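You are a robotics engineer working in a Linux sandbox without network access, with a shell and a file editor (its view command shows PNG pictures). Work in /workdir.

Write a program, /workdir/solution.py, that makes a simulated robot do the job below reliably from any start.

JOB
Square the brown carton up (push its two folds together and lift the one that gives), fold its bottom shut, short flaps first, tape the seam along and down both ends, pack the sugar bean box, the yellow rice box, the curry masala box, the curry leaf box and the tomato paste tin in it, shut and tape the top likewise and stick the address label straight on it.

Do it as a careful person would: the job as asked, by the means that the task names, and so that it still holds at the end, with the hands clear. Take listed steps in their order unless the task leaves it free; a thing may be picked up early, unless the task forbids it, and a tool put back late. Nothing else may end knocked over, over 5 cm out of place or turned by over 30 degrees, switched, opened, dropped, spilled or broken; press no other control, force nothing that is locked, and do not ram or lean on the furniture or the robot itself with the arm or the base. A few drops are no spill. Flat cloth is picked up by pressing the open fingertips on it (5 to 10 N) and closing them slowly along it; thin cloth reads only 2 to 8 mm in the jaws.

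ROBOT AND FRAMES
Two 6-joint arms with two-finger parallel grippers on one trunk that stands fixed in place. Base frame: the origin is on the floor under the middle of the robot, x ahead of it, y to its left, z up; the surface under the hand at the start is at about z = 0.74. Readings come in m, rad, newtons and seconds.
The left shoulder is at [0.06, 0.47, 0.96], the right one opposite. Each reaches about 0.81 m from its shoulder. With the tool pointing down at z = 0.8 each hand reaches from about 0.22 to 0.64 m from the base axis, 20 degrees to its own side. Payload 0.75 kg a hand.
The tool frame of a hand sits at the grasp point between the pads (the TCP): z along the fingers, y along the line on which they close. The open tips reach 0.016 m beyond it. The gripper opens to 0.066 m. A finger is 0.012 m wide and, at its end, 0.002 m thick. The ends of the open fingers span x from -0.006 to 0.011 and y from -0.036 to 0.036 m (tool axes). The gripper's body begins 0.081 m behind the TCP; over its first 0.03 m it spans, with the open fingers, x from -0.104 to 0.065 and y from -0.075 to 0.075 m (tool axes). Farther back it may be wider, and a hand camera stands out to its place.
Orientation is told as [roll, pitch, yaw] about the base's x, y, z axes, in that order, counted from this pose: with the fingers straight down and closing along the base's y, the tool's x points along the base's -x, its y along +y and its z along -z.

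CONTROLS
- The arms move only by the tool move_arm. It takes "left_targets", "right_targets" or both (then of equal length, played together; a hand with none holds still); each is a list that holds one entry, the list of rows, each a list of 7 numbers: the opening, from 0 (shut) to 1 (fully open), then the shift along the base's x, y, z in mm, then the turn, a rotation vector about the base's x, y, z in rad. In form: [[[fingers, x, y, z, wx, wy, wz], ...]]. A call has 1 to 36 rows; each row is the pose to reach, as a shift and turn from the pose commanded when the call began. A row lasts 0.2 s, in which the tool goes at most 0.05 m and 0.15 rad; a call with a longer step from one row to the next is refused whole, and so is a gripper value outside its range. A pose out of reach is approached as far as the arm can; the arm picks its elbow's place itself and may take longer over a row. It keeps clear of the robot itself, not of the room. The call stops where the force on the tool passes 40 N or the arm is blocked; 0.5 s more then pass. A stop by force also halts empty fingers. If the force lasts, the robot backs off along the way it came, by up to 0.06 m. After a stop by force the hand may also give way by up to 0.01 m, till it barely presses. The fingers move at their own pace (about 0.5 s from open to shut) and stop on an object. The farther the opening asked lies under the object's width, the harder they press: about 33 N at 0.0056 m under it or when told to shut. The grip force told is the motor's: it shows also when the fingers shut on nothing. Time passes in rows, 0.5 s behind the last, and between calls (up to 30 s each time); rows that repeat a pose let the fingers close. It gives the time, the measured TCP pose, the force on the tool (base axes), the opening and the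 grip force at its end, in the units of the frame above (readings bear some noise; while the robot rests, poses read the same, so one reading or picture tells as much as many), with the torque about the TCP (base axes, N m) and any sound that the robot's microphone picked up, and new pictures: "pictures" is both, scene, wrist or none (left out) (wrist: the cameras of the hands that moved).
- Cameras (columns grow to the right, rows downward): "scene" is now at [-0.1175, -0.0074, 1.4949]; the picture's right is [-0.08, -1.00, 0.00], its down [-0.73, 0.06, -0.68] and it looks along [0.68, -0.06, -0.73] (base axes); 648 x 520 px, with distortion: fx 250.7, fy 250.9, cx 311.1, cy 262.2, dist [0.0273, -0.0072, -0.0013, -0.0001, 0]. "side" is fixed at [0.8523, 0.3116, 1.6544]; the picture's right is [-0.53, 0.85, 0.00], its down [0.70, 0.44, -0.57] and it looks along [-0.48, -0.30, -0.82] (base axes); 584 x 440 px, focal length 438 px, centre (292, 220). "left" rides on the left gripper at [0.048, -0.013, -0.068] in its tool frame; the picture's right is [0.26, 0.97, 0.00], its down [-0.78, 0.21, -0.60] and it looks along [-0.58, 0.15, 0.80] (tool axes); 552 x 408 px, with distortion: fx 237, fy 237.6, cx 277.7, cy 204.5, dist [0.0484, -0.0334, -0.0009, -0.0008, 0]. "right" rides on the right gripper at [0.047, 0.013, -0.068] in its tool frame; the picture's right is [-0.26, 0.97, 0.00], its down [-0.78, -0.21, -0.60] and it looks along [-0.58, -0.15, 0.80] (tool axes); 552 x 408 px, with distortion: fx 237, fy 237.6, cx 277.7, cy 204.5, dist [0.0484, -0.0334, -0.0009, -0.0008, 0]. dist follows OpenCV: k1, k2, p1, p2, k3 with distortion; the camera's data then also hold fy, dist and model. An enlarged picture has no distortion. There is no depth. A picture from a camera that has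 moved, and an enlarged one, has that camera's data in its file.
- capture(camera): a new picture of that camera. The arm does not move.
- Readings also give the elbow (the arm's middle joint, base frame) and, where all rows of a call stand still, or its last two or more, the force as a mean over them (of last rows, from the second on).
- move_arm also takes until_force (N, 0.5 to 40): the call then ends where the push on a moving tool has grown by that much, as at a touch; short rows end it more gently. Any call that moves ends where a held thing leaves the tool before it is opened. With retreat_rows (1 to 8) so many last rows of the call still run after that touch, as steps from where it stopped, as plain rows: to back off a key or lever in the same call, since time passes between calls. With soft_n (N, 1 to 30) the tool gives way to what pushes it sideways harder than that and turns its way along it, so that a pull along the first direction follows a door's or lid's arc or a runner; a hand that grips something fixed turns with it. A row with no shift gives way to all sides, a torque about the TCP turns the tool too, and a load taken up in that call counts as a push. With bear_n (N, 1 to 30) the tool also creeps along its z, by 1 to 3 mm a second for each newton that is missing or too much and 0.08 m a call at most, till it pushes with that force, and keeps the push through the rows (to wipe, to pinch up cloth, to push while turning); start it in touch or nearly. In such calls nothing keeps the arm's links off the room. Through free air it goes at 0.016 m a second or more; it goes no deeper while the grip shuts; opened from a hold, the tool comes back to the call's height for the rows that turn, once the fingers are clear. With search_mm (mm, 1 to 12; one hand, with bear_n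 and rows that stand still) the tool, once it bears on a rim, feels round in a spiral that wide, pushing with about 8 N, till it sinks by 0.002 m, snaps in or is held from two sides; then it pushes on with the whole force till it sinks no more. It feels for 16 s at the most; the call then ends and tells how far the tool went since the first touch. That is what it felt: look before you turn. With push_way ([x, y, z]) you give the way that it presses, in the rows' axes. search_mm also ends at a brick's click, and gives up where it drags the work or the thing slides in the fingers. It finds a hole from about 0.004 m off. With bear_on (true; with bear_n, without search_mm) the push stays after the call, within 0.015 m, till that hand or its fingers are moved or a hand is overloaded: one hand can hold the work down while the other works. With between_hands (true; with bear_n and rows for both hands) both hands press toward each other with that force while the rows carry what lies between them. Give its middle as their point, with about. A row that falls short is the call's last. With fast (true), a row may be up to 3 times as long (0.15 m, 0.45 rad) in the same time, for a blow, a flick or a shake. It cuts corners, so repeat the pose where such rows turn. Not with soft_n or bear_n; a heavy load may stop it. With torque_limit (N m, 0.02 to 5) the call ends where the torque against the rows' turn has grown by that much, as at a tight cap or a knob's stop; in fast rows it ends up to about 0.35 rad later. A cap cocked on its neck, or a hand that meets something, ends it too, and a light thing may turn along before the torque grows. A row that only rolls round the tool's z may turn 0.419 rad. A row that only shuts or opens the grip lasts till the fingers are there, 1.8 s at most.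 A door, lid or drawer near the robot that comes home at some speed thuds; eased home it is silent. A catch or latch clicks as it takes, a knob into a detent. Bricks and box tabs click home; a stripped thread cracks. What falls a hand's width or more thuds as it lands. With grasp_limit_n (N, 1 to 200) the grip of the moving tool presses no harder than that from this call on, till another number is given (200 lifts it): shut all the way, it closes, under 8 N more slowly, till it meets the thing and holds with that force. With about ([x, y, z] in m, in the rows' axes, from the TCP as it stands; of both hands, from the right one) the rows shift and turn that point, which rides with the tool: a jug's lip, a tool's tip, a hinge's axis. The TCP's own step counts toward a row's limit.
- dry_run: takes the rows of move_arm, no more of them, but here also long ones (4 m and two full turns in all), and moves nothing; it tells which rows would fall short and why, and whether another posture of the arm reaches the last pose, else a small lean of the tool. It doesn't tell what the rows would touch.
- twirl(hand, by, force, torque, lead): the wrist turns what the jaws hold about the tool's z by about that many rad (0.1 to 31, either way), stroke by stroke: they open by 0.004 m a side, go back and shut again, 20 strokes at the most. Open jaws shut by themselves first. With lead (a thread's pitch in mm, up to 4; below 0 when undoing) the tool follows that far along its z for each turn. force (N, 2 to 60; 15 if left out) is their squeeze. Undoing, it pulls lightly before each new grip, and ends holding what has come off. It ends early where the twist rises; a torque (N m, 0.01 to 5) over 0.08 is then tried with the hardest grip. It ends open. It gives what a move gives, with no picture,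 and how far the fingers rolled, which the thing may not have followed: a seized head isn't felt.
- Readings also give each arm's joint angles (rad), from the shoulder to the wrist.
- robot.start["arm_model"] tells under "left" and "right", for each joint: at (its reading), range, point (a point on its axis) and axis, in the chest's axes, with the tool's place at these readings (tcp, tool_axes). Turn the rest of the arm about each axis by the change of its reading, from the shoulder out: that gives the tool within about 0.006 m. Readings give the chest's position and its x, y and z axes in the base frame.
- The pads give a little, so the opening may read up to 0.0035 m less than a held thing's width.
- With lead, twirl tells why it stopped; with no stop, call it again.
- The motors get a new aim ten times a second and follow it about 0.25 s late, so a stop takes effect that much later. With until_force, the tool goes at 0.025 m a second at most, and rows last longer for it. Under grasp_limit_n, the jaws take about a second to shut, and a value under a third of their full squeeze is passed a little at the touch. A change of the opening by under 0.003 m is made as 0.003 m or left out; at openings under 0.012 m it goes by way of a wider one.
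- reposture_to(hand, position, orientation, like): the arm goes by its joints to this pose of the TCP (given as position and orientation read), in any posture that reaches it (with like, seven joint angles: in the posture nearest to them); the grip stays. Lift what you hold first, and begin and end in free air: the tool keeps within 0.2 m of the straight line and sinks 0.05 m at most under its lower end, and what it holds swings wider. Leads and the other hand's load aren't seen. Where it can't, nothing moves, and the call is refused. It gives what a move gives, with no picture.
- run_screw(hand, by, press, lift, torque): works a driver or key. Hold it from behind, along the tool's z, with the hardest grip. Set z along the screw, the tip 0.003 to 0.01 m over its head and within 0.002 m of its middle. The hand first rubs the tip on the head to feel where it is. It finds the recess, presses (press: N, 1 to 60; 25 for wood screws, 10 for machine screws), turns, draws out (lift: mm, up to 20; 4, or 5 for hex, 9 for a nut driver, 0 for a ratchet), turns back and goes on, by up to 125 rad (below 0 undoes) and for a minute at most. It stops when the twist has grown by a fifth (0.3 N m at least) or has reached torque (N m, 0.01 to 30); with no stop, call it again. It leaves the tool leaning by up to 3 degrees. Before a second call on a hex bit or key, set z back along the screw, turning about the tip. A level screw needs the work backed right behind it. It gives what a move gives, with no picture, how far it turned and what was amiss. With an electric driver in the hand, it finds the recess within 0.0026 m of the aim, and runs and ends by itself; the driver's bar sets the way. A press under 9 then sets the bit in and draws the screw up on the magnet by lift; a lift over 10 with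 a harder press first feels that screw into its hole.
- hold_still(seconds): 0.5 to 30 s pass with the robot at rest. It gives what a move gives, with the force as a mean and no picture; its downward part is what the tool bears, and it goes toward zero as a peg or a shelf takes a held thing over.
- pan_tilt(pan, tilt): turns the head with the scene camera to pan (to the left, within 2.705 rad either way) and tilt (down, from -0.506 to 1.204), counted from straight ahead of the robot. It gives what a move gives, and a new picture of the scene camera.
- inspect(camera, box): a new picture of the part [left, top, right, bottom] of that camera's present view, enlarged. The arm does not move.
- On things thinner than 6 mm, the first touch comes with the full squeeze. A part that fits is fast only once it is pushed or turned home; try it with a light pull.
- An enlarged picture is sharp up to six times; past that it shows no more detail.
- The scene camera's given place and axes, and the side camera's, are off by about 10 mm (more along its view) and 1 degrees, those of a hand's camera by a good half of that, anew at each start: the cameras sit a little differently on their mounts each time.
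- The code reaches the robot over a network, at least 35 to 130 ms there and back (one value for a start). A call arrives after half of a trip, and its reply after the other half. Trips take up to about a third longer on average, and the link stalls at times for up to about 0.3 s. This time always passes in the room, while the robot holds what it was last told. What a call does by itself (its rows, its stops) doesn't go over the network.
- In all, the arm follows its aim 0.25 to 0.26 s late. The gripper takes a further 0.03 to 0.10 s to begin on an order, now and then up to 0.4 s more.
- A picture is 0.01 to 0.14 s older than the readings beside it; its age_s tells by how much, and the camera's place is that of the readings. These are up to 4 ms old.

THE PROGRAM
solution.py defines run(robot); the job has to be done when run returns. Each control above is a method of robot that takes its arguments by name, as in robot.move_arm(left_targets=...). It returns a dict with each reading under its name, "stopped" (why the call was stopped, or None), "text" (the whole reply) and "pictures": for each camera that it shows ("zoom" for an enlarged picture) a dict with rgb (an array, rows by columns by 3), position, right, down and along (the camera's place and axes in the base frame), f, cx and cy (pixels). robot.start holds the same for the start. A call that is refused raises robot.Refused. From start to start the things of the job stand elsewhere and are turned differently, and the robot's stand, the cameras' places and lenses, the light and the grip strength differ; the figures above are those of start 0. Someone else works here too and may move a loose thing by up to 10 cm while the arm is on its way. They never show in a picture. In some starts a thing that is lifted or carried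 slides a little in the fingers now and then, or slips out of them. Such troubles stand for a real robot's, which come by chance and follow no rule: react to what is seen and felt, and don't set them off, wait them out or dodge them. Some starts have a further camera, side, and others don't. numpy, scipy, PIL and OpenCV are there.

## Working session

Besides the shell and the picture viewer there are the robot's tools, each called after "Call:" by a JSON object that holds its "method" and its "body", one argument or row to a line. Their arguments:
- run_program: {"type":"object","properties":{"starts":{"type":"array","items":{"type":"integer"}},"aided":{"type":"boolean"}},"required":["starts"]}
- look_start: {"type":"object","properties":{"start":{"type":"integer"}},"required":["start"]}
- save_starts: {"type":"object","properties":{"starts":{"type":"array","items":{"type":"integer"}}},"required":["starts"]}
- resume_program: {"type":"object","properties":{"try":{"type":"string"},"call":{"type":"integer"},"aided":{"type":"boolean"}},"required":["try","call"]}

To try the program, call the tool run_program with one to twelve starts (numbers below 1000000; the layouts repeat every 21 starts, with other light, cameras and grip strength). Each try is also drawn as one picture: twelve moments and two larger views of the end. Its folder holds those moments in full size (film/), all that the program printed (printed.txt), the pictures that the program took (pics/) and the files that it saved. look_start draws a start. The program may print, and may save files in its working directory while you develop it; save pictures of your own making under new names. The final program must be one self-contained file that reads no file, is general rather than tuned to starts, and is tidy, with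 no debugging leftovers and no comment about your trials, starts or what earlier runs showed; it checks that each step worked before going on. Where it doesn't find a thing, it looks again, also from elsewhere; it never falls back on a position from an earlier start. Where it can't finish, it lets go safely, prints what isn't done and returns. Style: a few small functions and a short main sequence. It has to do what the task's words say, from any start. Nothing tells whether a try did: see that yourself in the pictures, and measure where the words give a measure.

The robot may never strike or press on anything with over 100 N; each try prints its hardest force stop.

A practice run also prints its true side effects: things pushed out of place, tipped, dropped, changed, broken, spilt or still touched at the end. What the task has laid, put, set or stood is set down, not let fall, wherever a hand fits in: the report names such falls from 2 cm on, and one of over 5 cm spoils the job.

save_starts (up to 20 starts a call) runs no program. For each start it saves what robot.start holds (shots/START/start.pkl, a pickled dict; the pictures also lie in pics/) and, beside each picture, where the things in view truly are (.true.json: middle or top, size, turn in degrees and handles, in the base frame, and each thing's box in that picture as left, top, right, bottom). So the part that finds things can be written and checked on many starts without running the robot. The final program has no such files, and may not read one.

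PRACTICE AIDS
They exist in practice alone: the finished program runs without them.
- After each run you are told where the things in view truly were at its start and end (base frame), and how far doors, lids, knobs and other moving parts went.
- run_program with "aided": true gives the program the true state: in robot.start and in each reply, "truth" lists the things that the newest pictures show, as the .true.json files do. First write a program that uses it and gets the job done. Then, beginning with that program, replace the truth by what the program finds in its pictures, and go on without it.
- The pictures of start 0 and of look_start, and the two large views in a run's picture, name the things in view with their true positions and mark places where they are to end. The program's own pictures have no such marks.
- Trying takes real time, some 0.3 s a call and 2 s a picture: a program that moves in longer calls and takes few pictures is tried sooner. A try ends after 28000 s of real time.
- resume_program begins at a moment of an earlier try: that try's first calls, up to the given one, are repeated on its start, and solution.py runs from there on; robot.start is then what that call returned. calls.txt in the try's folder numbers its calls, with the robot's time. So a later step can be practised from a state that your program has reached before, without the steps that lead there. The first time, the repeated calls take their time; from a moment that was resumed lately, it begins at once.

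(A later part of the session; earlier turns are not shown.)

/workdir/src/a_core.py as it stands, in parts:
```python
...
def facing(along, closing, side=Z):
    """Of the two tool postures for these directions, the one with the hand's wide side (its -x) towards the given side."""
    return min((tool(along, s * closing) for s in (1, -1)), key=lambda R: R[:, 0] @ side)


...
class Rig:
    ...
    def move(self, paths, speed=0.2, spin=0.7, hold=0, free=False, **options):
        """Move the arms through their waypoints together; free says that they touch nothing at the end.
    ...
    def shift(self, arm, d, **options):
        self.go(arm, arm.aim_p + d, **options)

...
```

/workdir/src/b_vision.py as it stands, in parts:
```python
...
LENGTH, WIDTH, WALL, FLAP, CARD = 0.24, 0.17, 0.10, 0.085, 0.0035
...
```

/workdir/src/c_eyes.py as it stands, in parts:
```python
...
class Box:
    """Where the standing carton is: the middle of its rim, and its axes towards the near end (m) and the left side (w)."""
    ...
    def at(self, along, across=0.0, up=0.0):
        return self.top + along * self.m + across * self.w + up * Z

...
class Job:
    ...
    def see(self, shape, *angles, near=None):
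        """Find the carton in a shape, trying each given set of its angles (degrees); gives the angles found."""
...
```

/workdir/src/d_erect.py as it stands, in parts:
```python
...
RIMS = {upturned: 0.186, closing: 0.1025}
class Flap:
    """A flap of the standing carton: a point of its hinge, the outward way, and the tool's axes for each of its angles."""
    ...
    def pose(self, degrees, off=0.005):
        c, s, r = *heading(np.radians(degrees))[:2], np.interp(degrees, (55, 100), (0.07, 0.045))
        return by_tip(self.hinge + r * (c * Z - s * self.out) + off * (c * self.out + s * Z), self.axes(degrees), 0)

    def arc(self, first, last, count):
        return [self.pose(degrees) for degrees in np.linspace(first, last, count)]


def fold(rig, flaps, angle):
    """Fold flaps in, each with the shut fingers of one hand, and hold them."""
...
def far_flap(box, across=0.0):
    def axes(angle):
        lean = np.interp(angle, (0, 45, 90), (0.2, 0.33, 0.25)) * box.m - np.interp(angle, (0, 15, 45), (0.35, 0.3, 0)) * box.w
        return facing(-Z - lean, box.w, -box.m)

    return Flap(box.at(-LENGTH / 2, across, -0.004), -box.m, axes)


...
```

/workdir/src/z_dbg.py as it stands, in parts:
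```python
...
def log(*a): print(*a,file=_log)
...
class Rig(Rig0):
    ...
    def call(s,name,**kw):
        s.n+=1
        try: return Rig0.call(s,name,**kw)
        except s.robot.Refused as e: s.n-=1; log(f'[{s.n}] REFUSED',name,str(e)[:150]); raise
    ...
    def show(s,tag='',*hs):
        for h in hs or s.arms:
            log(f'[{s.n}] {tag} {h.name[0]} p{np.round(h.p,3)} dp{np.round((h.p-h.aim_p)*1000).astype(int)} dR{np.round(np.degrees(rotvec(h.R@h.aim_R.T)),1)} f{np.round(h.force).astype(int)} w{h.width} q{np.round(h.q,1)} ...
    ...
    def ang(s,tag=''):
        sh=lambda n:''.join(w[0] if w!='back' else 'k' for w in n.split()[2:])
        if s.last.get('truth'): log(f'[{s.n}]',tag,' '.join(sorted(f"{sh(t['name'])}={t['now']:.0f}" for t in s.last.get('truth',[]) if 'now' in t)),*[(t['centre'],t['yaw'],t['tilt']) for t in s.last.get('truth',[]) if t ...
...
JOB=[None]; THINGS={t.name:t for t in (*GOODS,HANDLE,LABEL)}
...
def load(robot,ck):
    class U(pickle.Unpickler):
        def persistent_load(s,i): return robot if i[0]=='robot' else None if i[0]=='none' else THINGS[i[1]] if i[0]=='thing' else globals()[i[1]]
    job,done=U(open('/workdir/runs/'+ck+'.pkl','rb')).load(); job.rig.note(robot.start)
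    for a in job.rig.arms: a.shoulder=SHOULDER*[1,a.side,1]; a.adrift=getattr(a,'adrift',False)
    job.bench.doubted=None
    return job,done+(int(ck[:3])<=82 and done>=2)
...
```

```bash
cd /workdir && for r in 93:415 91:415 88:548; do n=${r%:*}; echo == $n; awk '/checkpoint.*packing/{f=1} f' runs/092_start$n/log.txt | head -22 | cut -c1-190; done; echo == 95;  awk '/checkpoint.*packing/{f=1} f' runs/092_start95/log.txt | head -12 | cut -c1-190; grep -l "fold_top.*release" runs/0[89]*/log.txt
```

```text
== 93
checkpoint 419 packing the goods 713 cpu 24
see opened [ 0.385  -0.0248] [159.1 -34.6 -31.9] 1.72 
[420]  ftf=-35 ktf=-34 ltf=1 rtf=0 ([0.36, -0.106, 0.792], 159.0, 90)
[427] held ktf=-34 kw=91 lbf=90 ltf=91 lw=89 rbf=90 rtf=86 rw=89 ([0.356, -0.105, 0.792], 159.0, 90)
[427]  l p[0.328 0.029 0.862] dp[ 3 -2  6] dR[-0.5 -0.7 -0. ] f[ 2 -2  6] w0.0 q[ 1.   0.5  1.6  0.   0.8 -0.9]
[427]  r p[ 0.451 -0.031  0.86 ] dp[-3  4  4] dR[ 0.6 -0.   0.6] f[-8 -9  4] w0.0 q[ 0.9  0.9  0.8 -0.2  1.4  1.3]
[429] far ktf=-34 kw=91 lbf=90 ltf=148 lw=89 rbf=90 rtf=105 rw=89 ([0.356, -0.106, 0.792], 159.0, 90)
[429]  l p[0.328 0.029 0.843] dp[ 2 -2 12] dR[-1.2 -0.7  0.2] f[-1  2 18] w0.0 q[ 1.   0.5  1.6  0.   0.7 -0.9]
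[429]  r p[ 0.475 -0.039  0.813] dp[-6  7  0] dR[0.3 0.2 0.6] f[-12  -9   2] w0.0 q[ 0.9  1.   0.8 -0.2  1.3  1.3]
[431]  STOP stopped in row 13 (right hand): the force on the tool passed its limit at 40 N (the readings are from after the stop); the command
[431] TROUBLE stopped in row 13 (right hand): the force on the tool passed its limit at 40 N (the readings are from after th fold_top:1400 release:1319
[431]  l p[0.328 0.028 0.844] dp[ 2 -2 12] dR[-1.4 -0.9 -0.2] f[ 1 -1  7] w0.0 q[ 1.   0.5  1.6  0.   0.7 -0.9]
[431]  r p[ 0.461 -0.047  0.852] dp[0 0 0] dR[0. 0. 0.] f[0 0 1] w0.0 q[ 0.9  0.9  0.9 -0.2  1.3  1.3]
[432]  ktf=-34 kw=91 lbf=90 ltf=99 lw=89 rbf=90 rtf=105 rw=89 ([0.356, -0.106, 0.792], 159.0, 90)
[434] slack left 0.023
see opened [ 0.3772 -0.0219] [159.9 -33.9 -33.3] 1.37 
[444]  ftf=-35 ktf=-34 kw=91 ltf=91 ([0.352, -0.103, 0.792], 160.0, 90)
[451] held ktf=-34 kw=91 lbf=90 ltf=94 lw=89 rbf=90 rtf=91 rw=89 ([0.352, -0.103, 0.792], 160.0, 90)
[451]  l p[0.32  0.032 0.857] dp[ 3 -1  1] dR[-0.3 -0.3 -0.1] f[ 2 -2  4] w0.0 q[ 1.   0.5  1.6  0.   0.8 -0.9]
[451]  r p[ 0.447 -0.029  0.856] dp[0 2 1] dR[ 0.4 -0.   0.3] f[-6 -6  1] w0.0 q[ 0.9  0.9  0.8 -0.2  1.3  1.3]
[453] far ktf=-34 kw=91 lbf=90 ltf=148 lw=89 rbf=90 rtf=105 rw=89 ([0.352, -0.103, 0.792], 160.0, 90)
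[453]  l p[0.321 0.03  0.843] dp[ 4 -3 12] dR[-1.2 -0.9 -0.1] f[-2  4 19] w0.0 q[ 1.   0.5  1.6  0.   0.7 -0.9]
== 91
checkpoint 419 packing the goods 713 cpu 31
see opened [ 0.3851 -0.0271] [158.7 -33.7 -31.7] 1.8 
[420]  ftf=-35 ktf=-33 ltf=0 rtf=0 ([0.36, -0.11, 0.792], 159.0, 90)
[427] held ktf=-33 kw=92 lbf=90 ltf=86 lw=88 rbf=90 rtf=86 rw=88 ([0.36, -0.11, 0.792], 159.0, 90)
[427]  l p[0.33  0.026 0.861] dp[ 4 -3  6] dR[-0.6 -0.7  0. ] f[ 2 -2  6] w0.0 q[ 1.   0.5  1.5  0.   0.8 -0.9]
[427]  r p[ 0.454 -0.033  0.863] dp[0 4 8] dR[ 0.9 -0.5  0.3] f[-4 -4  5] w0.0 q[ 0.9  0.9  0.8 -0.2  1.3  1.3]
[429] far ktf=-33 kw=92 lbf=90 ltf=143 lw=88 rbf=90 rtf=100 rw=88 ([0.36, -0.11, 0.792], 159.0, 90)
[429]  l p[0.331 0.025 0.848] dp[ 5 -4 16] dR[-1.6 -1.1  0.1] f[-2  3 22] w0.0 q[ 1.   0.5  1.6  0.   0.8 -0.9]
[429]  r p[ 0.475 -0.041  0.815] dp[-7  7  1] dR[0.5 0.1 0.8] f[-12  -9   2] w0.0 q[ 0.9  1.   0.8 -0.2  1.3  1.3]
[431]  STOP stopped in row 13 (right hand): the force on the tool passed its limit at 40 N (the readings are from after the stop); the command
[431] TROUBLE stopped in row 13 (right hand): the force on the tool passed its limit at 40 N (the readings are from after th fold_top:1400 release:1319
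[431]  l p[0.331 0.024 0.847] dp[ 4 -5 16] dR[-1.5 -1.2 -0.2] f[0 1 5] w0.0 q[ 1.   0.5  1.6  0.   0.8 -0.9]
[431]  r p[ 0.465 -0.051  0.859] dp[0 0 0] dR[0. 0. 0.] f[4 5 2] w0.0 q[ 0.9  0.9  0.9 -0.2  1.3  1.3]
[432]  ktf=-33 kw=92 lbf=90 ltf=90 lw=88 rbf=90 rtf=100 rw=88 ([0.36, -0.11, 0.792], 159.0, 90)
[434] slack left 0.024
see opened [ 0.38   -0.0236] [159.6 -33.9 -31.4] 1.41 
[444]  ftf=-35 ktf=-33 ltf=88 ([0.356, -0.107, 0.792], 159.0, 90)
[451] held ktf=-33 kw=92 lbf=90 ltf=91 lw=88 rbf=90 rtf=90 rw=88 ([0.356, -0.107, 0.792], 159.0, 90)
[451]  l p[0.322 0.031 0.858] dp[2 0 2] dR[-0.1 -0.5 -0.2] f[ 2 -3  5] w0.0 q[ 1.   0.5  1.6  0.   0.8 -0.9]
[451]  r p[ 0.449 -0.033  0.858] dp[0 1 2] dR[ 0.  -0.2 -0.1] f[ -8 -10   0] w0.0 q[ 0.9  0.9  0.8 -0.2  1.3  1.3]
[453] far ktf=-33 kw=92 lbf=90 ltf=145 lw=88 rbf=90 rtf=104 rw=88 ([0.356, -0.107, 0.792], 159.0, 90)
[453]  l p[0.325 0.029 0.844] dp[ 4 -3 13] dR[-1.4 -1.  -0.2] f[-1  1 19] w0.0 q[ 1.   0.5  1.6  0.   0.7 -0.9]
== 88
checkpoint 550 packing the goods 894 cpu 38
see opened [ 0.3789 -0.0297] [159.  -33.8 -32.1] 1.74 
[551]  ftf=-34 ktf=-32 ltf=0 rtf=0 ([0.35, -0.112, 0.792], 158.0, 90)
[558] held ktf=-32 kw=92 lbf=90 ltf=87 lw=88 rbf=90 rtf=86 rw=88 ([0.35, -0.112, 0.792], 158.0, 90)
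[558]  l p[0.323 0.025 0.861] dp[ 4 -1  6] dR[-0.7 -0.6 -0.2] f[ 3 -4  7] w0.0 q[ 1.   0.5  1.6  0.   0.8 -0.9]
[558]  r p[ 0.447 -0.037  0.861] dp[0 4 6] dR[ 0.8 -0.4  0.4] f[-8 -7  4] w0.0 q[ 0.9  0.9  0.9 -0.2  1.3  1.3]
[560] far ktf=-32 kw=92 lbf=90 ltf=145 lw=88 rbf=90 rtf=100 rw=88 ([0.35, -0.112, 0.792], 158.0, 90)
[560]  l p[0.324 0.022 0.848] dp[ 5 -4 16] dR[-1.4 -0.9  0. ] f[-2  4 20] w0.0 q[ 1.   0.5  1.6  0.   0.8 -0.9]
[560]  r p[ 0.469 -0.043  0.814] dp[-6  8  0] dR[0.2 0.4 0.7] f[-11  -6   1] w0.0 q[ 0.9  1.   0.8 -0.2  1.3  1.3]
[562]  STOP stopped in row 13 (right hand): the arm was blocked; the commanded pose is now the measured one
[562] TROUBLE stopped in row 13 (right hand): the arm was blocked; the commanded pose is now the measured one fold_top:1400 release:1319
[562]  l p[0.324 0.022 0.847] dp[ 5 -4 16] dR[-1.4 -0.9 -0.2] f[-1  3  2] w0.0 q[ 1.   0.5  1.6  0.   0.8 -0.9]
[562]  r p[ 0.457 -0.051  0.867] dp[0 0 0] dR[0. 0. 0.] f[-1 -1  1] w0.0 q[ 0.9  0.8  1.  -0.2  1.2  1.3]
[563]  ktf=-32 kw=92 lbf=90 ltf=89 lw=88 rbf=90 rtf=101 rw=88 ([0.35, -0.112, 0.792], 158.0, 90)
see opened [ 0.3739 -0.0253] [160.  -34.9 -30.7] 1.42 
[575]  ftf=-34 ktf=-32 ltf=89 ([0.346, -0.109, 0.792], 159.0, 90)
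[582] held ktf=-32 kw=92 lbf=90 ltf=91 lw=88 rbf=90 rtf=89 rw=88 ([0.346, -0.109, 0.792], 159.0, 90)
[582]  l p[0.317 0.028 0.858] dp[ 3 -1  3] dR[-0.5 -0.6  0.1] f[1 0 4] w0.0 q[ 1.   0.5  1.6  0.   0.8 -0.9]
[582]  r p[ 0.444 -0.033  0.857] dp[1 1 1] dR[ 0.  -0.3 -0. ] f[-6 -7  2] w0.0 q[ 0.9  0.9  0.9 -0.2  1.3  1.3]
[584] far ktf=-32 kw=92 lbf=90 ltf=149 lw=88 rbf=90 rtf=105 rw=88 ([0.346, -0.109, 0.792], 159.0, 90)
[584]  l p[0.317 0.026 0.843] dp[ 4 -3 12] dR[-1.  -0.7  0.2] f[-1  3 18] w0.0 q[ 1.   0.5  1.6  0.   0.7 -0.9]
[584]  r p[ 0.468 -0.04   0.814] dp[-3  4  1] dR[ 0.3 -0.1  0.3] f[-10  -8   1] w0.0 q[ 0.9  1.   0.8 -0.2  1.3  1.3]
== 95
checkpoint 395 packing the goods 700 cpu 22
see opened [ 0.3796 -0.0279] [159.8 -33.1 -33.5] 1.76 
[396]  ftf=-34 ktf=-34 ltf=0 rtf=0 ([0.358, -0.106, 0.792], 159.0, 90)
[403] held ktf=-34 kw=92 lbf=90 ltf=88 lw=88 rbf=90 rtf=86 rw=88 ([0.358, -0.106, 0.792], 159.0, 90)
[403]  l p[0.322 0.026 0.861] dp[ 3 -1  6] dR[-0.9 -0.6 -0.2] f[ 3 -2  6] w0.0 q[ 1.   0.5  1.6  0.   0.8 -0.9]
[403]  r p[ 0.448 -0.034  0.86 ] dp[0 4 5] dR[ 0.2 -0.4  0.4] f[-8 -7  2] w0.0 q[ 0.9  0.9  0.8 -0.2  1.3  1.3]
[405] far ktf=-34 kw=92 lbf=90 ltf=144 lw=88 rbf=90 rtf=105 rw=88 ([0.358, -0.106, 0.792], 159.0, 90)
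[405]  l p[0.323 0.024 0.845] dp[ 3 -3 14] dR[-1.4 -0.7  0.1] f[-2  3 19] w0.0 q[ 1.   0.5  1.6  0.   0.7 -0.9]
[405]  r p[ 0.469 -0.04   0.814] dp[-7  7  1] dR[0.3 0.1 0.8] f[-11  -7   2] w0.0 q[ 0.9  1.   0.8 -0.2  1.3  1.3]
[410] held ftf=80 kbf=90 ktf=-34 kw=92 ltf=90 rbf=90 rtf=105 rw=88 ([0.358, -0.106, 0.792], 159.0, 90)
[410]  r p[ 0.387 -0.075  0.867] dp[4 4 9] dR[ 0.9 -0.9 -0.1] f[1 4 8] w0.0 q[0.8 0.4 1.9 0.9 0.3 1.9]
[411] right fbf=90 ftf=90 ktf=-34 kw=92 ltf=90 rbf=90 rtf=105 rw=88 ([0.358, -0.106, 0.792], 159.0, 90)
runs/082_start51/log.txt
runs/086_start46/log.txt
runs/092_start88/log.txt
runs/092_start91/log.txt
runs/092_start93/log.txt
```

```bash
cd /workdir && ls runs/092_start93/pics | tail -12; ls runs/092_start93/film; sed -n 425,433p runs/092_start93/calls.txt | cut -c1-200; cat mont.py; cat tmp/s.py
```

```text
453_right.json
453_right.png
469_scene.json
469_scene.png
470_zoom.json
470_zoom.png
482_scene.json
482_scene.png
494_zoom.json
494_zoom.png
507_scene.json
507_scene.png
00_0s.png
01_40s.png
02_79s.png
03_104s.png
04_147s.png
05_208s.png
06_291s.png
07_402s.png
08_560s.png
09_655s.png
10_742s.png
11_786s.png
425 723.3 s move_arm
426 724.2 s move_arm
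427 727.6 s move_arm
428 728.8 s move_arm
429 730.5 s move_arm
430 739.1 s hold_still
431 742.1 s move_arm
432 742.2 s capture
433 743.6 s move_arm
import sys,glob,cv2,numpy as np,os
# mont.py run pattern cols width
run=sorted(glob.glob('/workdir/runs/*'),key=os.path.getmtime)[-1] if sys.argv[1]=='last' else glob.glob('/workdir/runs/'+sys.argv[1]+'*')[0]
fs=[]
for pat in sys.argv[2].split(','): fs+=sorted(glob.glob(run+'/'+(pat if '/' in pat else 'pics/'+pat)+('' if pat.endswith('g') else '*.png')))
cols=int(sys.argv[3]) if len(sys.argv)>3 else 3; W=int(sys.argv[4]) if len(sys.argv)>4 else 480; H=int(W*.78)
ims=[]
if os.path.exists('/workdir/tmp/m.png'): os.remove('/workdir/tmp/m.png')
for f in fs:
    im=cv2.imread(f)
    if os.environ.get('UP') and os.path.exists(f[:-4]+'.json'):
        import json; c=json.load(open(f[:-4]+'.json')); c=c.get('camera',c) if isinstance(c.get('camera'),dict) else c
        a=np.degrees(np.arctan2(c['right'][2],-c['down'][2]))
        if abs(a)>8 and abs(c['along'][2])<.9: im=cv2.warpAffine(im,cv2.getRotationMatrix2D((im.shape[1]/2,im.shape[0]/2),a,1),im.shape[1::-1])
    k=min(W/im.shape[1],H/im.shape[0]); im=cv2.resize(im,None,fx=k,fy=k,interpolation=cv2.INTER_AREA)
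    g=np.clip(110/max(im.mean(),1),1,1.8); im=np.clip(255*(im/255.)**(1/g**.8),0,255).astype(np.uint8)
    c=np.zeros((H,W,3),np.uint8); c[:im.shape[0],:im.shape[1]]=im[:H,:W]
    cv2.putText(c,os.path.basename(f)[:-4],(3,14),0,.5,(0,255,255),1); ims.append(c)
while len(ims)%cols: ims.append(np.zeros((H,W,3),np.uint8))
cv2.imwrite('/workdir/tmp/m.png',np.vstack([np.hstack(ims[i:i+cols]) for i in range(0,len(ims),cols)])); print(run,len(fs))
# offline prelude for the src build
import json,sys,glob,pickle,os
src=''.join(open(f).read() for f in sorted(glob.glob('/workdir/src/[a-y]_*.py')))
exec('\n'.join(l for l in src.split('\n') if not l.endswith('#D')))
np.set_printoptions(precision=3,suppress=True,linewidth=200)
def loadv(f,cam=None):
    d=pickle.load(open(f,'rb')); v=View.__new__(View); v.__dict__.update(d['view']); v.rgb=np.float32(v.rgb)
    cam=cam or 'scene'; d['v']=v.balance(d['white'][cam]); return d
def picview(f):
    c=json.load(open(f[:-4]+'.json')); c=c.get('camera',c) if isinstance(c.get('camera'),dict) else c
    return View(dict(c,rgb=cv2.imread(f)[...,::-1]))
def bgr(v,g=1.2): return np.clip(v.rgb*g,0,255).astype(np.uint8)[...,::-1].copy()
def dots(im,v,parts,col=(255,0,255)):
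    for p in v.project(outline(v,parts)[0]@np.concatenate(parts)): cv2.circle(im,tuple(int(a) for a in p),1,col,-1)
    return im
def tile(ims,cols,W=420,names=None):
    H=int(W*.8); out=[]
    for i,im in enumerate(ims):
        k=min(W/im.shape[1],H/im.shape[0]); im=cv2.resize(im,None,fx=k,fy=k,interpolation=cv2.INTER_AREA); c=np.zeros((H,W,3),np.uint8); c[:im.shape[0],:im.shape[1]]=im[:H,:W]
        if names: cv2.putText(c,str(names[i]),(3,14),0,.45,(0,255,255),1)
        out.append(c)
    while len(out)%cols: out.append(out[0]*0)
    cv2.imwrite('/workdir/tmp/m.png',np.vstack([np.hstack(out[i:i+cols]) for i in range(0,len(out),cols)]))
def truth(n):
    T={t['name']:t for f in glob.glob(f'/workdir/shots/{n}/pics/*.true.json') for t in json.load(open(f))['things']}
    t=T['brown carton back wall']; a=unit(t['axis']); yaw=np.arctan2(a[0],-a[1]); yaw=wrap(yaw+np.pi/2,np.pi)-np.pi/2; u=heading(yaw)
    T['flat']=np.r_[vec(*t['centre'][:2])-.085*u[:2],yaw]
    return T
def fake_arm(side,q=None):
    a=Arm('right' if side>0 else 'left',side); a.q=joints_for(side,PARKED*[1,side,1],DOWN) if q is None else q; a.aim_at(a.q); a.p,a.R=a.aim_p,a.aim_R; return a
def fake_gun():
    g=Gun.__new__(Gun); g.arm=fake_arm(1); g.axes=tool(rot(Y,-44)@-Z,-Y).T; g.origin=g.axes@vec(-.04,0,.006); g.origin,g.axes=rot(Y,-5)@g.origin,rot(Y,-5)@g.axes; return g
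```

```bash
cd /workdir && cat src/b_vision.py
```

```text
# ---------------------------------------------------------------- pictures

class View:
    """An undistorted picture and the pose of its camera."""

    def __init__(self, picture):
        self.f, self.centre = picture['f'], vec(picture['cx'], picture['cy'])
        self.position = vec(*picture['position'])
        self.axes = np.column_stack([picture['right'], picture['down'], picture['along']])
        self.rgb = np.float32(picture['rgb'])
        self.size = vec(*self.rgb.shape[1::-1])
        if 'dist' in picture:
            cx, cy = self.centre - 0.5
            lens, ideal = (vec([self.f, 0, cx], [0, fy, cy], [0, 0, 1]) for fy in (picture.get('fy', self.f), self.f))
            self.rgb = cv2.undistort(self.rgb, lens, vec(*picture['dist']), None, ideal)

    def balance(self, white):
        """Hue, saturation and brightness, with the given colour as grey of brightness 1, and where the robot shows."""
        smooth = cv2.GaussianBlur(self.rgb, (0, 0), 0.8) / np.float32(white)
        self.hue, self.saturation, self.value = cv2.split(cv2.cvtColor(smooth, cv2.COLOR_RGB2HSV))
        on_stand = self.on_level(np.indices(self.value.shape[::-1]).T, STAND[-1, 2])[..., 0] < STAND[-1, 0] + 0.02
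        self.robot = (self.saturation < 0.25) & (self.value < np.where(on_stand, 0.75, 0.47))
        return self

    def placed(self, position, axes):
        view = copy.copy(self)
        view.position, view.axes = position, axes
        return view

    def project(self, points):
        d = (points - self.position) @ self.axes
        return self.centre + self.f * d[..., :2] / np.maximum(d[..., 2:], 0.01)

    def on_level(self, pixels, z):
        xy = (np.asarray(pixels, float) - self.centre) / self.f
        ray = xy @ self.axes[:, :2].T + self.axes[:, 2]
        return self.position + ray * (z - self.position[2]) / np.minimum(ray[..., 2:], -0.01)

    def scale(self, point):
        """Pixels to the metre at a point."""
        return self.f / max((point - self.position) @ self.axes[:, 2], 0.03)

    def shows(self, pixels, border=3):
        return ((pixels > border) & (pixels < self.size - border)).all(-1)

    def colour(self, hue, within, saturation, most=1.0, value=0.2):
        return ((np.abs(wrap(self.hue - hue, 360)) < within) & (self.saturation > saturation)
                & (self.saturation <= most) & (self.value > value))


def sample(image, pixels):
    grid = np.float32(pixels).reshape(-1, pixels.shape[-2], 2) - np.float32(0.5)
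    values = cv2.remap(np.float32(image), grid[..., 0], grid[..., 1], cv2.INTER_LINEAR)
    return values.reshape(pixels.shape[:-1] + image.shape[2:])


def table_grid(step):
    x, y = np.meshgrid(np.arange(0.1, 0.76, step), np.arange(-0.7, 0.7, step), indexing='ij')
    return np.stack([x, y, np.full_like(x, TABLE)], -1)


def table_colour(views):
    grid = table_grid(0.01)[20:52, 20:125].reshape(-1, 3)
    c = np.concatenate([sample(v.rgb, v.project(grid))[v.shows(v.project(grid))] for v in views]) + 1
    grey = c[np.ptp(c, axis=1) < 0.3 * c.max(1)]
    return np.median(grey[grey.max(1) >= np.percentile(grey.max(1), 30)], 0)


def morph(mask, operation, pixels):
    size = 2 * max(int(round(pixels / 2)), 1) + 1
    return cv2.morphologyEx(np.uint8(mask), operation, cv2.getStructuringElement(cv2.MORPH_ELLIPSE, (size, size)))


def blobs(mask):
    """Outlines of the mask's patches, the largest first."""
    found = cv2.findContours(np.uint8(mask), cv2.RETR_EXTERNAL, cv2.CHAIN_APPROX_NONE)[0]
    return sorted(found, key=cv2.contourArea, reverse=True)


def hull(pixels):
    return cv2.convexHull(np.float32(pixels).clip(-9999, 9999))[:, 0]


def painted(view, parts):
    mask = np.zeros(view.rgb.shape[:2], np.uint8)
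    for part in parts:
        cv2.fillConvexPoly(mask, np.int32(16 * hull(view.project(part)) - 8), 1, shift=4)
    return mask


def outline(view, parts):
    """Points on the outline of a shape made of convex parts, as weights of its corners, and their outward normals."""
    pixels = view.project(np.concatenate(parts))
    edges, first = [], 0
    for part in parts:
        ring = first + cv2.convexHull(np.float32(pixels[first:first + len(part)]), returnPoints=False).ravel()
        edges += zip(ring, np.roll(ring, -1))
        first += len(part)
    step = np.clip(np.ptp(pixels, axis=0).max() / 50, 1.5, 7)
    weights, normals = [], []
    for i, j in edges:
        d = pixels[j] - pixels[i]
        count = min(int(round(norm(d) / step)), 200)
        for t in (np.arange(count) + 0.5) / max(count, 1):
            weights.append(np.bincount([i, j], [1 - t, t], len(pixels)))
            normals.append(unit([d[1], -d[0]]))
    weights, normals = np.reshape(weights, (-1, len(pixels))), np.reshape(normals, (-1, 2))
    at = view.project(weights @ np.concatenate(parts))
    free = view.shows(at) & (sample(painted(view, parts), at[:, None] + [[3], [8]] * normals[:, None]) < 0.1).all(1)
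    return weights[free], normals[free]


def match(view, mask, parts, reach):
    """For points of the shape's outline, the nearest edge of the mask; also how many points are not hidden."""
    weights, normals = outline(view, parts)
    if len(weights) == 0:
        return weights, normals, normals, 0
    corners = np.concatenate(parts)
    at = view.project(weights @ corners)
    span = max(int(reach * view.scale(corners.mean(0))), 3)
    steps = np.arange(-span, span + 1.0)
    line = at[:, None] + steps[:, None] * normals[:, None]
    inside = sample(mask, line) > 0.5
    hidden = (sample(morph(view.robot, cv2.MORPH_DILATE, 6), line) > 0) | ~view.shows(line)
    cost = np.where(inside[:, :-1] & ~inside[:, 1:] & ~hidden[:, 1:], np.abs(steps[:-1] + 0.5), np.inf)
    i = np.flatnonzero(np.isfinite(cost.min(1)))
    if len(i) == 0:
        return weights[i], normals[i], normals[i], np.sum(~hidden[:, span])
    edge = line[i, cost.argmin(1)[i]]
    near = np.arange(-2.5, 4)
    change = (np.diff(sample(view.rgb, edge[:, None] + near[:, None] * normals[i, None]), axis=1) ** 2).sum(2) + 1
    edge = edge + normals[i] * (change @ (near[:-1] + 0.5) / change.sum(1))[:, None]
    return weights[i], normals[i], edge, np.sum(~hidden[:, span])


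def fit(views, masks, shape, guess, spread, reaches=(0.03, 0.015, 0.008, 0.004), place=None):
    """Numbers for which the shape's outline lies on the edges of the masks, and the share of it that does.

    With place, the numbers also set the cameras' poses."""
    x = guess = vec(*guess)
    seen = place or (lambda _: views)

    def misses(x):
        corners = np.concatenate(shape(x))
        return np.concatenate([((v.project(weights @ corners) - edge) * normals).sum(1) / s
                               for v, s, (weights, normals, edge, _) in zip(seen(x), scales, matches)])

    for reach in reaches:
        scales = [v.scale(np.concatenate(shape(x)).mean(0)) for v in seen(x)]
        matches = [match(v, mask, shape(x), reach) for v, mask in zip(seen(x), masks)]
        for _ in range(4):
            miss = misses(x)
            slope = np.column_stack([(misses(x + 1e-3 * d) - miss) / 1e-3 for d in np.diag(spread)])
            weight = 1 / (1 + (miss / (reach / 4)) ** 2) / (reach / 2) ** 2
            x = x - spread * np.linalg.solve(slope.T * weight @ slope + np.eye(len(x)),
                                             slope.T * weight @ miss + (x - guess) / spread)
    return x, np.sum(np.abs(misses(x)) < reaches[-1] / 2) / max(sum(m[3] for m in matches), 30)


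def agreement(view, mask, parts):
    """How much more of the mask lies just inside the shape's outline than just outside it."""
    model, scale, seen = painted(view, parts), view.scale(np.concatenate(parts).mean(0)), ~view.robot
    cv2.drawContours(model, blobs(model), -1, 1, cv2.FILLED)
    inside, outside = ((morph(model, way, 0.04 * scale) != morph(model, way, 0.008 * scale)) & seen
                       for way in (cv2.MORPH_ERODE, cv2.MORPH_DILATE))
    return mask[inside].sum() / (inside.sum() + 1) - mask[outside].sum() / (outside.sum() + 1)


# ---------------------------------------------------------------- shapes

def block(xs, ys, zs):
    return vec(*[(x, y, z) for x in xs for y in ys for z in zs])


def drum(x, y, radius, zs):
    return vec(*[vec(x, y, z) + radius * heading(a) for a in np.arange(24) * np.pi / 12 for z in zs])


def lattice(*spans, step=0.013):
    return block(*[np.linspace(a, b, int((b - a) / step) + 2) for a, b in spans])


def on_table(parts, pose):
    """The parts of a shape at a pose (x, y, yaw) on the table."""
    return [part @ about_z(pose[2]).T + vec(pose[0], pose[1], TABLE) for part in parts]


def solid(size, pose, floor=0.0):
    return on_table([block((-size[0] / 2, size[0] / 2), (-size[1] / 2, size[1] / 2), (floor, floor + size[2]))], pose)[0]


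def card_mask(view):
    paper = (view.saturation < 0.22) & (view.value > 1.1)
    return morph(view.colour(33, 11, 0.24, 0.58, 0.3), cv2.MORPH_CLOSE, view.f / 45) & ~paper


STAND = block((-0.3, 0.17), (-0.7, 0.7), (0.6, 0.83))
LENGTH, WIDTH, WALL, FLAP, CARD = 0.24, 0.17, 0.10, 0.085, 0.0035
LYING, STANDING, ON_END = np.column_stack([X, Z, -Y]), np.eye(3), np.column_stack([Z, Y, -X])
OPEN, SHUT = np.zeros(4), np.full(4, np.pi / 2)


def carton(pose, stance, walls=np.pi / 2, upper=OPEN, lower=OPEN):
    """The carton's twelve panels; the flaps' angles go round from the end that its yaw points to."""
    a, b = LENGTH / 2 * X, WIDTH / 2 * heading(walls)
    corners = [a - b, a + b, b - a, -a - b, a - b]
    parts = []
    for k, (p, q) in enumerate(zip(corners, corners[1:])):
        along, half = unit(q - p), norm(q - p) / 2
        out = vec(along[1], -along[0], 0)
        parts.append((p + q) / 2 + block((-half, half), (0, CARD), (-WALL / 2, WALL / 2)) @ [along, out, Z])
        for up, angle in ((Z, upper[k]), (-Z, lower[k])):
            c, s = np.cos(angle), np.sin(angle)
            flap = block((0.003 - half, half - 0.003), (0, CARD), (0, FLAP)) @ [along, c * out + s * up, c * up - s * out]
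            parts.append((p + q) / 2 + up * (0.0512 if k % 2 else 0.048) + flap)
    parts = np.array(parts) @ stance.T
    return on_table(parts - parts[..., 2].min() * Z, pose)


def flat(x):
    return carton(x, LYING, np.radians(2))


def tube(x):
    return carton(x, LYING)


def upturned(x):
    """Standing on its top flaps; x[3] is the angle of the short bottom flaps, x[4] that of the long ones."""
    return carton(x, STANDING, upper=x[[3, 4, 3, 4]])


def on_end(x):
    return carton(x, ON_END, upper=SHUT)


def opened(x):
    """Upright and open; x[3] and x[4] are the angles of the long top flaps."""
    return carton(x, STANDING, upper=vec(0, x[3], 0, x[4]), lower=SHUT)


def closing(x):
    """Upright; x[3] is the angle of the short top flaps, x[4] that of the long ones."""
    return carton(x, STANDING, upper=x[[3, 4, 3, 4]], lower=SHUT)


def find_flat(view):
    """Pose of the flat carton: the best place for its rectangle on a plan of the table."""
    grid = table_grid(0.005)
    plan = sample(card_mask(view), view.project(grid))
    x, y = np.meshgrid(*[np.arange(-52, 53) * 0.005] * 2, indexing='ij')
    best = (0,)
    for yaw in np.radians(np.arange(-180, 0, 3)):
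        c, s = heading(yaw)[:2]
        cover = cv2.filter2D(plan, -1, np.float32((np.abs(c * x + s * y) < 0.206) & (np.abs(c * y - s * x) < 0.136)),
                             borderType=cv2.BORDER_CONSTANT)
        best = max(best, (cover.max(), *grid.reshape(-1, 3)[cover.argmax(), :2], yaw))
    return vec(*best[1:])


class Thing:
    """A loose thing, known by its size and main colour."""

    def __init__(self, name, size, colour, bridge=0.026):
        self.name, self.size, self.colour, self.bridge = name, vec(*size), colour, bridge
        self.round = size[0] == size[1]

    def shape(self, pose, view, floor=0.0):
        """The coloured part: a whole box, or the side of a tin that faces the camera."""
        length, width, height = self.size
        if not self.round:
            return [solid(self.size, pose, floor)]
        to = view.position[:2] - pose[:2]
        angles = np.linspace(-0.95, 0.95, 9) * np.arccos(min(width / 2 / norm(to), 0.9))
        return on_table([vec(*[0.49 * width * heading(a) + (floor + z) * Z for a in pair for z in (0.003, height - 0.003)])
                         for pair in zip(angles, angles[1:])], (*pose[:2], np.arctan2(to[1], to[0])))

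    def mask(self, view, at):
        """Its colour, with the print on it bridged; in a close view, thin stray edges are cleared first."""
        mask, scale = view.colour(*self.colour), view.scale(at)
        if scale > 1500:
            mask = morph(mask, cv2.MORPH_OPEN, 0.002 * scale)
        return morph(morph(mask, cv2.MORPH_CLOSE, self.bridge * scale), cv2.MORPH_OPEN, 0.002 * scale)

    def track(self, view, pose, floor=0.0):
        """Its pose (x, y, yaw) if it lies about where it is expected, else None."""
        mask, expected = self.mask(view, vec(*pose[:2], TABLE + floor)), painted(view, self.shape(pose, view, floor))
        if not self.round:
            patches = [cv2.fillConvexPoly(np.zeros_like(mask), np.int32(hull(blob)), 1) for blob in blobs(mask)[:12]]
            mask = max(patches, key=lambda patch: np.sum(patch & expected), default=mask)
        pose, support = fit([view], [mask], lambda x: self.shape(x, view, floor), pose, vec(0.02, 0.02, 0.3), (0.012, 0.008, 0.005))
        self.dbg = support  #D
        return pose if support > 0.45 else None

    def has_top(self, view, pose):
        """Whether its top shows where it should: the bare lid of a tin, or a box's white stripe."""
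        length, width, height = self.size
        pixels = view.project(on_table([lattice((-0.35 * length, 0.35 * length), (-0.35 * width, 0.35 * width),
                                                (height, height), step=0.004)], pose)[0])
        bare = (sample(view.saturation, pixels) < 0.3) & view.shows(pixels)
        return bare.mean() > 0.9 if self.round else np.mean(bare & (sample(view.value, pixels) > 1)) > 0.1

    def candidates(self, view, near, within, floor=0.0):
        """Poses of the patches of its colour that have its outline, the likeliest first."""
        near = vec(*near[:2], TABLE + floor + self.size[2] / 2)
        found = []
        for blob in blobs(self.mask(view, near))[:12]:
            ring = hull(blob + 0.5)
            middle = view.on_level((ring.min(0) + ring.max(0)) / 2, near[2])
            if not 0.1 < middle[0] < 0.76 or norm(middle - near) > within or not view.shows(ring, 1).all():
                continue
            likeness = []
            for yaw in np.radians(np.arange(0, 10 if self.round else 180, 10)):
                model = hull(view.project(np.concatenate(self.shape(vec(*middle[:2], yaw), view, floor))))
                shift = (ring.min(0) + ring.max(0) - model.min(0) - model.max(0)) / 2
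                common = cv2.intersectConvexConvex(ring, model + shift)[0]
                likeness.append((common / (cv2.contourArea(ring) + cv2.contourArea(model) - common),
                                 *view.on_level(view.project(middle) + shift, near[2])[:2], yaw))
            found.append(max(likeness))
        poses = (self.track(view, vec(*pose), floor) for score, *pose in sorted(found, reverse=True)
                 if score > (0.45 if self.round else 0.6))
        return (pose for pose in poses if pose is not None)

    def find(self, view, near):
        """Its pose on the table, or None."""
        return next((pose for pose in self.candidates(view, near, 0.35) if self.has_top(view, pose)), None)


RED, TAPE = (2, 11, 0.4), (28, 11, 0.58)
SUGAR = Thing('sugar bean box', (0.11, 0.056, 0.042), RED)
RICE = Thing('yellow rice box', (0.11, 0.056, 0.042), (220, 28, 0.2))
MASALA = Thing('curry masala box', (0.085, 0.05, 0.03), (24, 11, 0.62))
LEAF = Thing('curry leaf box', (0.08, 0.046, 0.028), (110, 38, 0.22))
TIN = Thing('tomato paste tin', (0.054, 0.054, 0.038), RED, bridge=0.012)
GOODS = (SUGAR, RICE, MASALA, LEAF, TIN)
HANDLE = Thing('tape gun', (0.128, 0.019, 0.03), RED, bridge=0)
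GUN_LEVEL = 0.029
GUN_RED = [block((-0.064, 0.064), (-0.0093, 0.0093), (-0.0147, 0.0147)), drum(0.124, 0.027, 0.0372, (0.024,))]
LABEL = Thing('address label', (0.114, 0.076, 0.001), (0, 181, -1, 0.25, 1.3), bridge=0.012)
FEEDER_TOP = 0.0745


def track_gun(view, pose):
    """Pose of the lying tape gun near a guess, and the share of its red parts' outline that is found."""
    parts = [part + GUN_LEVEL * Z for part in GUN_RED]
    return fit([view], [view.colour(*RED)], lambda x: on_table(parts, x), pose, vec(0.02, 0.02, 0.2), (0.02, 0.01, 0.005, 0.004))


def find_gun(view, near):
    """Pose of the lying tape gun and the side that is up (1: the red hub of its roll, -1: its plate), or None."""
    def share(pose, side, radius, colour):
        pixels = view.project(on_table([drum(0.124, 0.027 * side, radius, (0.053,))], pose)[0])
        return sample(view.colour(*colour), pixels).mean()

    for handle in HANDLE.candidates(view, near, 0.35, GUN_LEVEL - 0.015):
        poses = [vec(*handle[:2], wrap(handle[2] + about)) for about in (0, np.pi)]
        for pose, support in (track_gun(view, pose) for pose in poses):
            if support > 0.5 and share(pose, 1, 0.028, RED) > 0.7:
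                return pose, 1
        for pose in poses:
            if share(pose, -1, 0.046, TAPE) > 0.25 and 0.1 < share(pose, -1, 0.03, RED) < 0.6:
                return pose, -1
    return None


def find_label(view, near):
    """Pose of the label on its feeder, heading away from its free end, or None."""
    pose = next(LABEL.candidates(view, near, 0.3, FEEDER_TOP), None)
    return None if pose is None else vec(*pose[:2], wrap(pose[2], np.pi))
```

```bash
cd /workdir && cat src/c_eyes.py
```

```text
# ---------------------------------------------------------------- looking

SPOT = vec(0.384, -0.055, TABLE)
PLACES = [vec(x, y, TABLE) for y in (0.36, 0.12, -0.36, -0.12) for x in (0.33, 0.56)]


class Eyes:
    """The cameras, with their true places as far as they are known."""

    def __init__(self, rig):
        self.rig = rig
        self.whole = View(rig.robot.start['pictures']['scene'])
        self.white = {'scene': table_colour([self.whole])}
        self.fix = {name: np.zeros(6) for name in ('scene', 'left', 'right')}
        self.mount = {}
        for arm in rig.arms:
            view = View(rig.robot.start['pictures'][arm.name])
            self.mount[arm.name] = (arm.read_R.T @ (view.position - arm.read_p), arm.read_R.T @ view.axes)

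    def on_head(self, view, fix):
        return view.placed(view.position + fix[:3], turn(fix[3:]) @ view.axes)

    def on_hand(self, view, name, p, R, fix):
        position, axes = self.mount[name]
        return view.placed(p + R @ (position + fix[:3]), R @ turn(fix[3:]) @ axes)

    def scene(self, at=SPOT, half=0.3):
        """The scene camera's view, enlarged to so many metres either side of a point."""
        whole = self.on_head(self.whole, self.fix['scene'])
        middle, reach = whole.project(at), half * whole.scale(at) * whole.size / whole.size[0]
        box = np.r_[np.maximum(middle - reach, 0), np.minimum(middle + reach, whole.size)]
        view = View(self.rig.call('inspect', camera='scene', box=[int(b) for b in box])['pictures']['zoom'])
        return self.on_head(view, self.fix['scene']).balance(self.white['scene'])

    def hand(self, arm):
        view = View(self.rig.call('capture', camera=arm.name)['pictures'][arm.name])
        view = self.on_hand(view, arm.name, arm.p, arm.R, self.fix[arm.name])
        return view.balance(self.white[arm.name]) if arm.name in self.white else view

    def aimed(self, arm, target, along, distance, up):
        """The tool pose at which the hand's camera looks at a point."""
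        position, axes = self.mount[arm.name]
        R = tool(along, -up) @ axes.T
        return target - distance * unit(along) - R @ position, R

    def glance(self, arm, at, along, distance):
        """A place as a hand sees it."""
        self.rig.sweep(arm, joints_for(arm.side, *self.aimed(arm, at, along, distance, arm.outward(at - distance * unit(along)))))
        view = self.hand(arm)
        self.rig.park(arm)
        return view

    def free_hand(self, at):
        return min(self.rig.arms, key=lambda arm: (not self.rig.parked(arm), arm.side * (at[1] + 0.05)))

    def from_above(self, at):
        """A place as the nearer free hand sees it, beyond its fingers."""
        arm = self.free_hand(at)
        out = arm.outward(at)
        lean = np.interp((at - arm.shoulder) @ out, (0.2, 0.5), (-0.35, 0.2))
        return self.glance(arm, at - 0.08 * out, lean * out - Z, 0.4)

    def from_ahead(self, at):
        """The table's near edge, which the robot's stand hides from the head, as a hand sees it looking back."""
        arm = self.free_hand(at)
        return self.glance(arm, vec(0.18, -arm.side * max(abs(at[1]), 0.15), TABLE), -0.7 * X - Z, 0.43)

    def seek(self, name, find, half, *stages, also=()):
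        """What find(view, place) gives first, looking at each stage's places from the head and then from a hand."""
        for places in stages:
            for look, at in itertools.product((lambda at: self.scene(at, half), *also, self.from_above), places):
                found = find(look(at), at)
                if found is not None:
                    return found
        raise Failed(f'the {name} was not found')


def survey(rig, eyes, arm, middle, dice, count=12):
    """Pictures of the flat carton from varied postures of one arm, each with its joint readings."""
    postures = []
    for _ in range(20000):
        along = heading(dice.uniform(0, 2 * np.pi)) * dice.uniform(0, 1.3) - Z
        p, R = eyes.aimed(arm, middle + vec(*dice.uniform(-0.05, 0.05, 2), 0), along, dice.uniform(0.27, 0.38), dice.randn(3))
        q = joints_for(arm.side, p, R)
        if len(postures) >= count / 2:
            q = wrap(q * [1, 1, 1, 1, -1, 1] + [0, 0, 0, np.pi, 0, np.pi])
        if arm.margin(q) > 0.15 and all(0.15 < at[0] < 0.52 and at[1] * arm.side < 0.15 and at[2] > 0.95
                                        for at in (p, p - 0.2 * R[:, 2])):
            postures.append(q)
        if len(postures) == count:
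            break
    shots = []
    while postures:
        q = postures.pop(int(np.argmin([norm(q - arm.q) for q in postures])))
        try:
            rig.reposture(arm, q)
        except rig.robot.Refused:
            continue
        shots.append((eyes.hand(arm), arm, arm.q - arm.offset))
    rig.park(arm)
    white = eyes.white.setdefault(arm.name, table_colour([view for view, _, _ in shots]))
    return [(view.balance(white), arm, q) for view, arm, q in shots]


def locate_flat(eyes, guess=None, reaches=(0.05, 0.03, 0.015, 0.008, 0.004)):
    """The flat carton's pose, and the view that shows it."""
    guess = find_flat(eyes.scene(half=0.5)) if guess is None else guess
    view = eyes.scene(vec(*guess[:2], TABLE), 0.3)
    return fit([view], [card_mask(view)], flat, guess, vec(0.03, 0.03, 0.1), reaches)[0], view


def still_flat(eyes, pose):
    """Whether the flat carton still lies at a pose."""
    seen, view = locate_flat(eyes, pose)
    log('still flat', round(moved(pose, seen, 0.2), 4), round(agreement(view, card_mask(view), flat(seen)), 2))  #D
    return moved(pose, seen, 0.2) < 0.005 and agreement(view, card_mask(view), flat(seen)) > 0.6


def moved(before, after, reach):
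    """How far a thing that reaches so far from its middle has moved between two poses."""
    return norm(vec(*(after - before)[:2], reach * wrap(after[2] - before[2])))


def calibrate(rig, eyes):
    """Find the joints' and cameras' true zero from views of the flat carton."""
    dice, roughly = np.random.RandomState(0), (0.06, 0.05, 0.05)
    for _ in range(3):
        pose, scene = locate_flat(eyes, None, roughly)
        shots = [shot for arm in rig.arms for shot in survey(rig, eyes, arm, vec(*pose[:2], TABLE), dice)]
        if moved(pose, locate_flat(eyes, pose, roughly)[0], 0.2) > 0.005:
            continue

        def place(x):
            fix = dict(zip(rig.arms, x[9:].reshape(2, 12)))
            return [eyes.on_head(scene, x[3:9])] + [
                eyes.on_hand(view, arm.name, *chain(arm.side, q + fix[arm][:6])[:2], fix[arm][6:]) for view, arm, q in shots]

        views = [scene] + [view for view, _, _ in shots]
        spread = np.r_[0.03, 0.03, 0.1, [0.012] * 3, [0.02] * 3, ([0.04] * 6 + [0.005] * 3 + [0.008] * 3) * 2]
        x, support = fit(views, [card_mask(v) for v in views], flat, np.r_[pose, np.zeros(30)],
                         spread, (0.08, 0.05, 0.03, 0.015, 0.008, 0.004, 0.003), place)
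        log('calibration', round(support, 2), len(shots), x[:3])  #D
        if support > 0.5:
            eyes.fix['scene'] = x[3:9]
            for arm, fix in zip(rig.arms, x[9:].reshape(2, 12)):
                arm.rezero(fix[:6])
                eyes.fix[arm.name] = fix[6:]
            return rig.park()
    raise Failed('the flat carton was not seen well enough')


def fit_carton(view, shape, guesses):
    """The numbers of a shape of the carton that suit a view best, or None if it has another shape."""
    mask, best = card_mask(view), (0, None)
    for dyaw, dx, dy in itertools.product((0, 0.4, -0.4), (0, 0.07, -0.07), (0, 0.07, -0.07)):
        for guess, first in itertools.product(guesses, (0, 2)):
            shift, spread = vec([dx, dy, dyaw, 0, 0], [0.03, 0.03, 0.15, 0.3, 0.3])[:, :len(guess)]
            x, support = fit([view], [mask], shape, guess + shift, spread, (0.06, 0.03, 0.015, 0.008, 0.004, 0.004)[first:])
            share = agreement(view, mask, shape(x))
            if share > 0.66 and support > 0.4 and share + support > best[0]:
                best = share + support, x
        if best[0] > 1.3:
            break
    dbg_fit(view, shape, x if best[1] is None else best[1], best[0], (dyaw, dx, dy))  #D
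    return best[1]


class Box:
    """Where the standing carton is: the middle of its rim, and its axes towards the near end (m) and the left side (w)."""

    def __init__(self, pose, height):
        self.pose, self.top = pose[:3], vec(*pose[:2], TABLE + height)
        self.m = heading(pose[2])
        self.w = np.cross(self.m, Z)

    def at(self, along, across=0.0, up=0.0):
        return self.top + along * self.m + across * self.w + up * Z

    def lightness(self, view, along):
        """How light the darkest part of a patch on the seam is, against the near wall: level card is lighter, a gap darker."""
        def values(*spans):
            return sample(view.value, view.project(self.top + lattice(*spans, step=0.005) @ [self.m, self.w, Z]))

        wall = np.median(values((0.122, 0.122), (-0.06, 0.06), (-0.08, -0.02)))
        return np.percentile(values((along - 0.02, along + 0.02), (-0.035, 0.035), (0.002, 0.002)), 10) / wall


class Job:
    """The robot, and what it knows of the things of the job."""

    def __init__(self, robot):
        self.rig = Rig(robot)
        self.eyes = Eyes(self.rig)
        self.carton = self.bench = self.gun = None

    def see(self, shape, *angles, near=None):
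        """Find the carton in a shape, trying each given set of its angles (degrees); gives the angles found."""
        near = self.carton[:3] if near is None else near
        guesses = [np.r_[near, np.radians(degrees)] for degrees in angles or [()]]
        self.carton = self.eyes.seek('carton in the expected shape', lambda view, _: fit_carton(view, shape, guesses), 0.3,
                                     [np.concatenate(shape(guesses[0])).mean(0)])
        self.rig.ang()  #D
        return np.degrees(self.carton[3:])
```

```bash
cd /workdir && cat > tmp/exp.py <<'EOF'
def exp(job):
    rig, (left, right) = job.rig, job.rig.arms
    splay = job.see(opened, (-35, -35))[::-1]
    box = Box(job.carton, RIMS[closing])
    far = far_flap(box, 0.015)
    near = Flap(box.at(LENGTH / 2, 0.028, -0.004), box.m,
                lambda angle: facing(-Z - np.interp(angle, (40, 90), (0.5, 0.2)) * box.m - 0.18 * box.w, box.m, -box.w))
    fold(rig, {left: near, right: far}, 95)
    rig.shift(left, -0.024 * Z, speed=0.04)
    rig.move({right: far.arc(105, 162, 6)}, speed=0.08)
    for d in (135,109,95,83,75,68,60,50,40,30):
        rig.move({right:[far.pose(d)]},speed=.08); rig.show(str(d))
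        if d in(83,68,50):
            rig.call('inspect',camera='scene',box=[200,130,420,306]); rig.call('capture',camera='right')
            try: rig.call('capture',camera='side')
            except Exception: pass
        rig.ang()
EOF
cat x.sh; grep checkpoint runs/092_start93/log.txt | tail -2
```

```text
#!/bin/bash
# x.sh tmp/exp.py : dev build with an experiment's own run()
cd /workdir; (cat src/[a-z]_*.py; echo "SNAP=1"; cat $1) > solution.py && python3 -m py_compile solution.py
checkpoint 320 setting it upright 522 cpu 18
checkpoint 419 packing the goods 713 cpu 24
```

```bash
cd /workdir && cat >> tmp/exp.py <<'EOF'
def run(robot):
    job,done=load(robot,'092_start93/ck419'); JOB[0]=job
    try: exp(job)
    except Failed as e: log('FAILED',e); job.rig.show(); job.rig.call('inspect',camera='scene',box=[200,130,420,306])
EOF
./x.sh tmp/exp.py && echo ok
```

```text
ok
```

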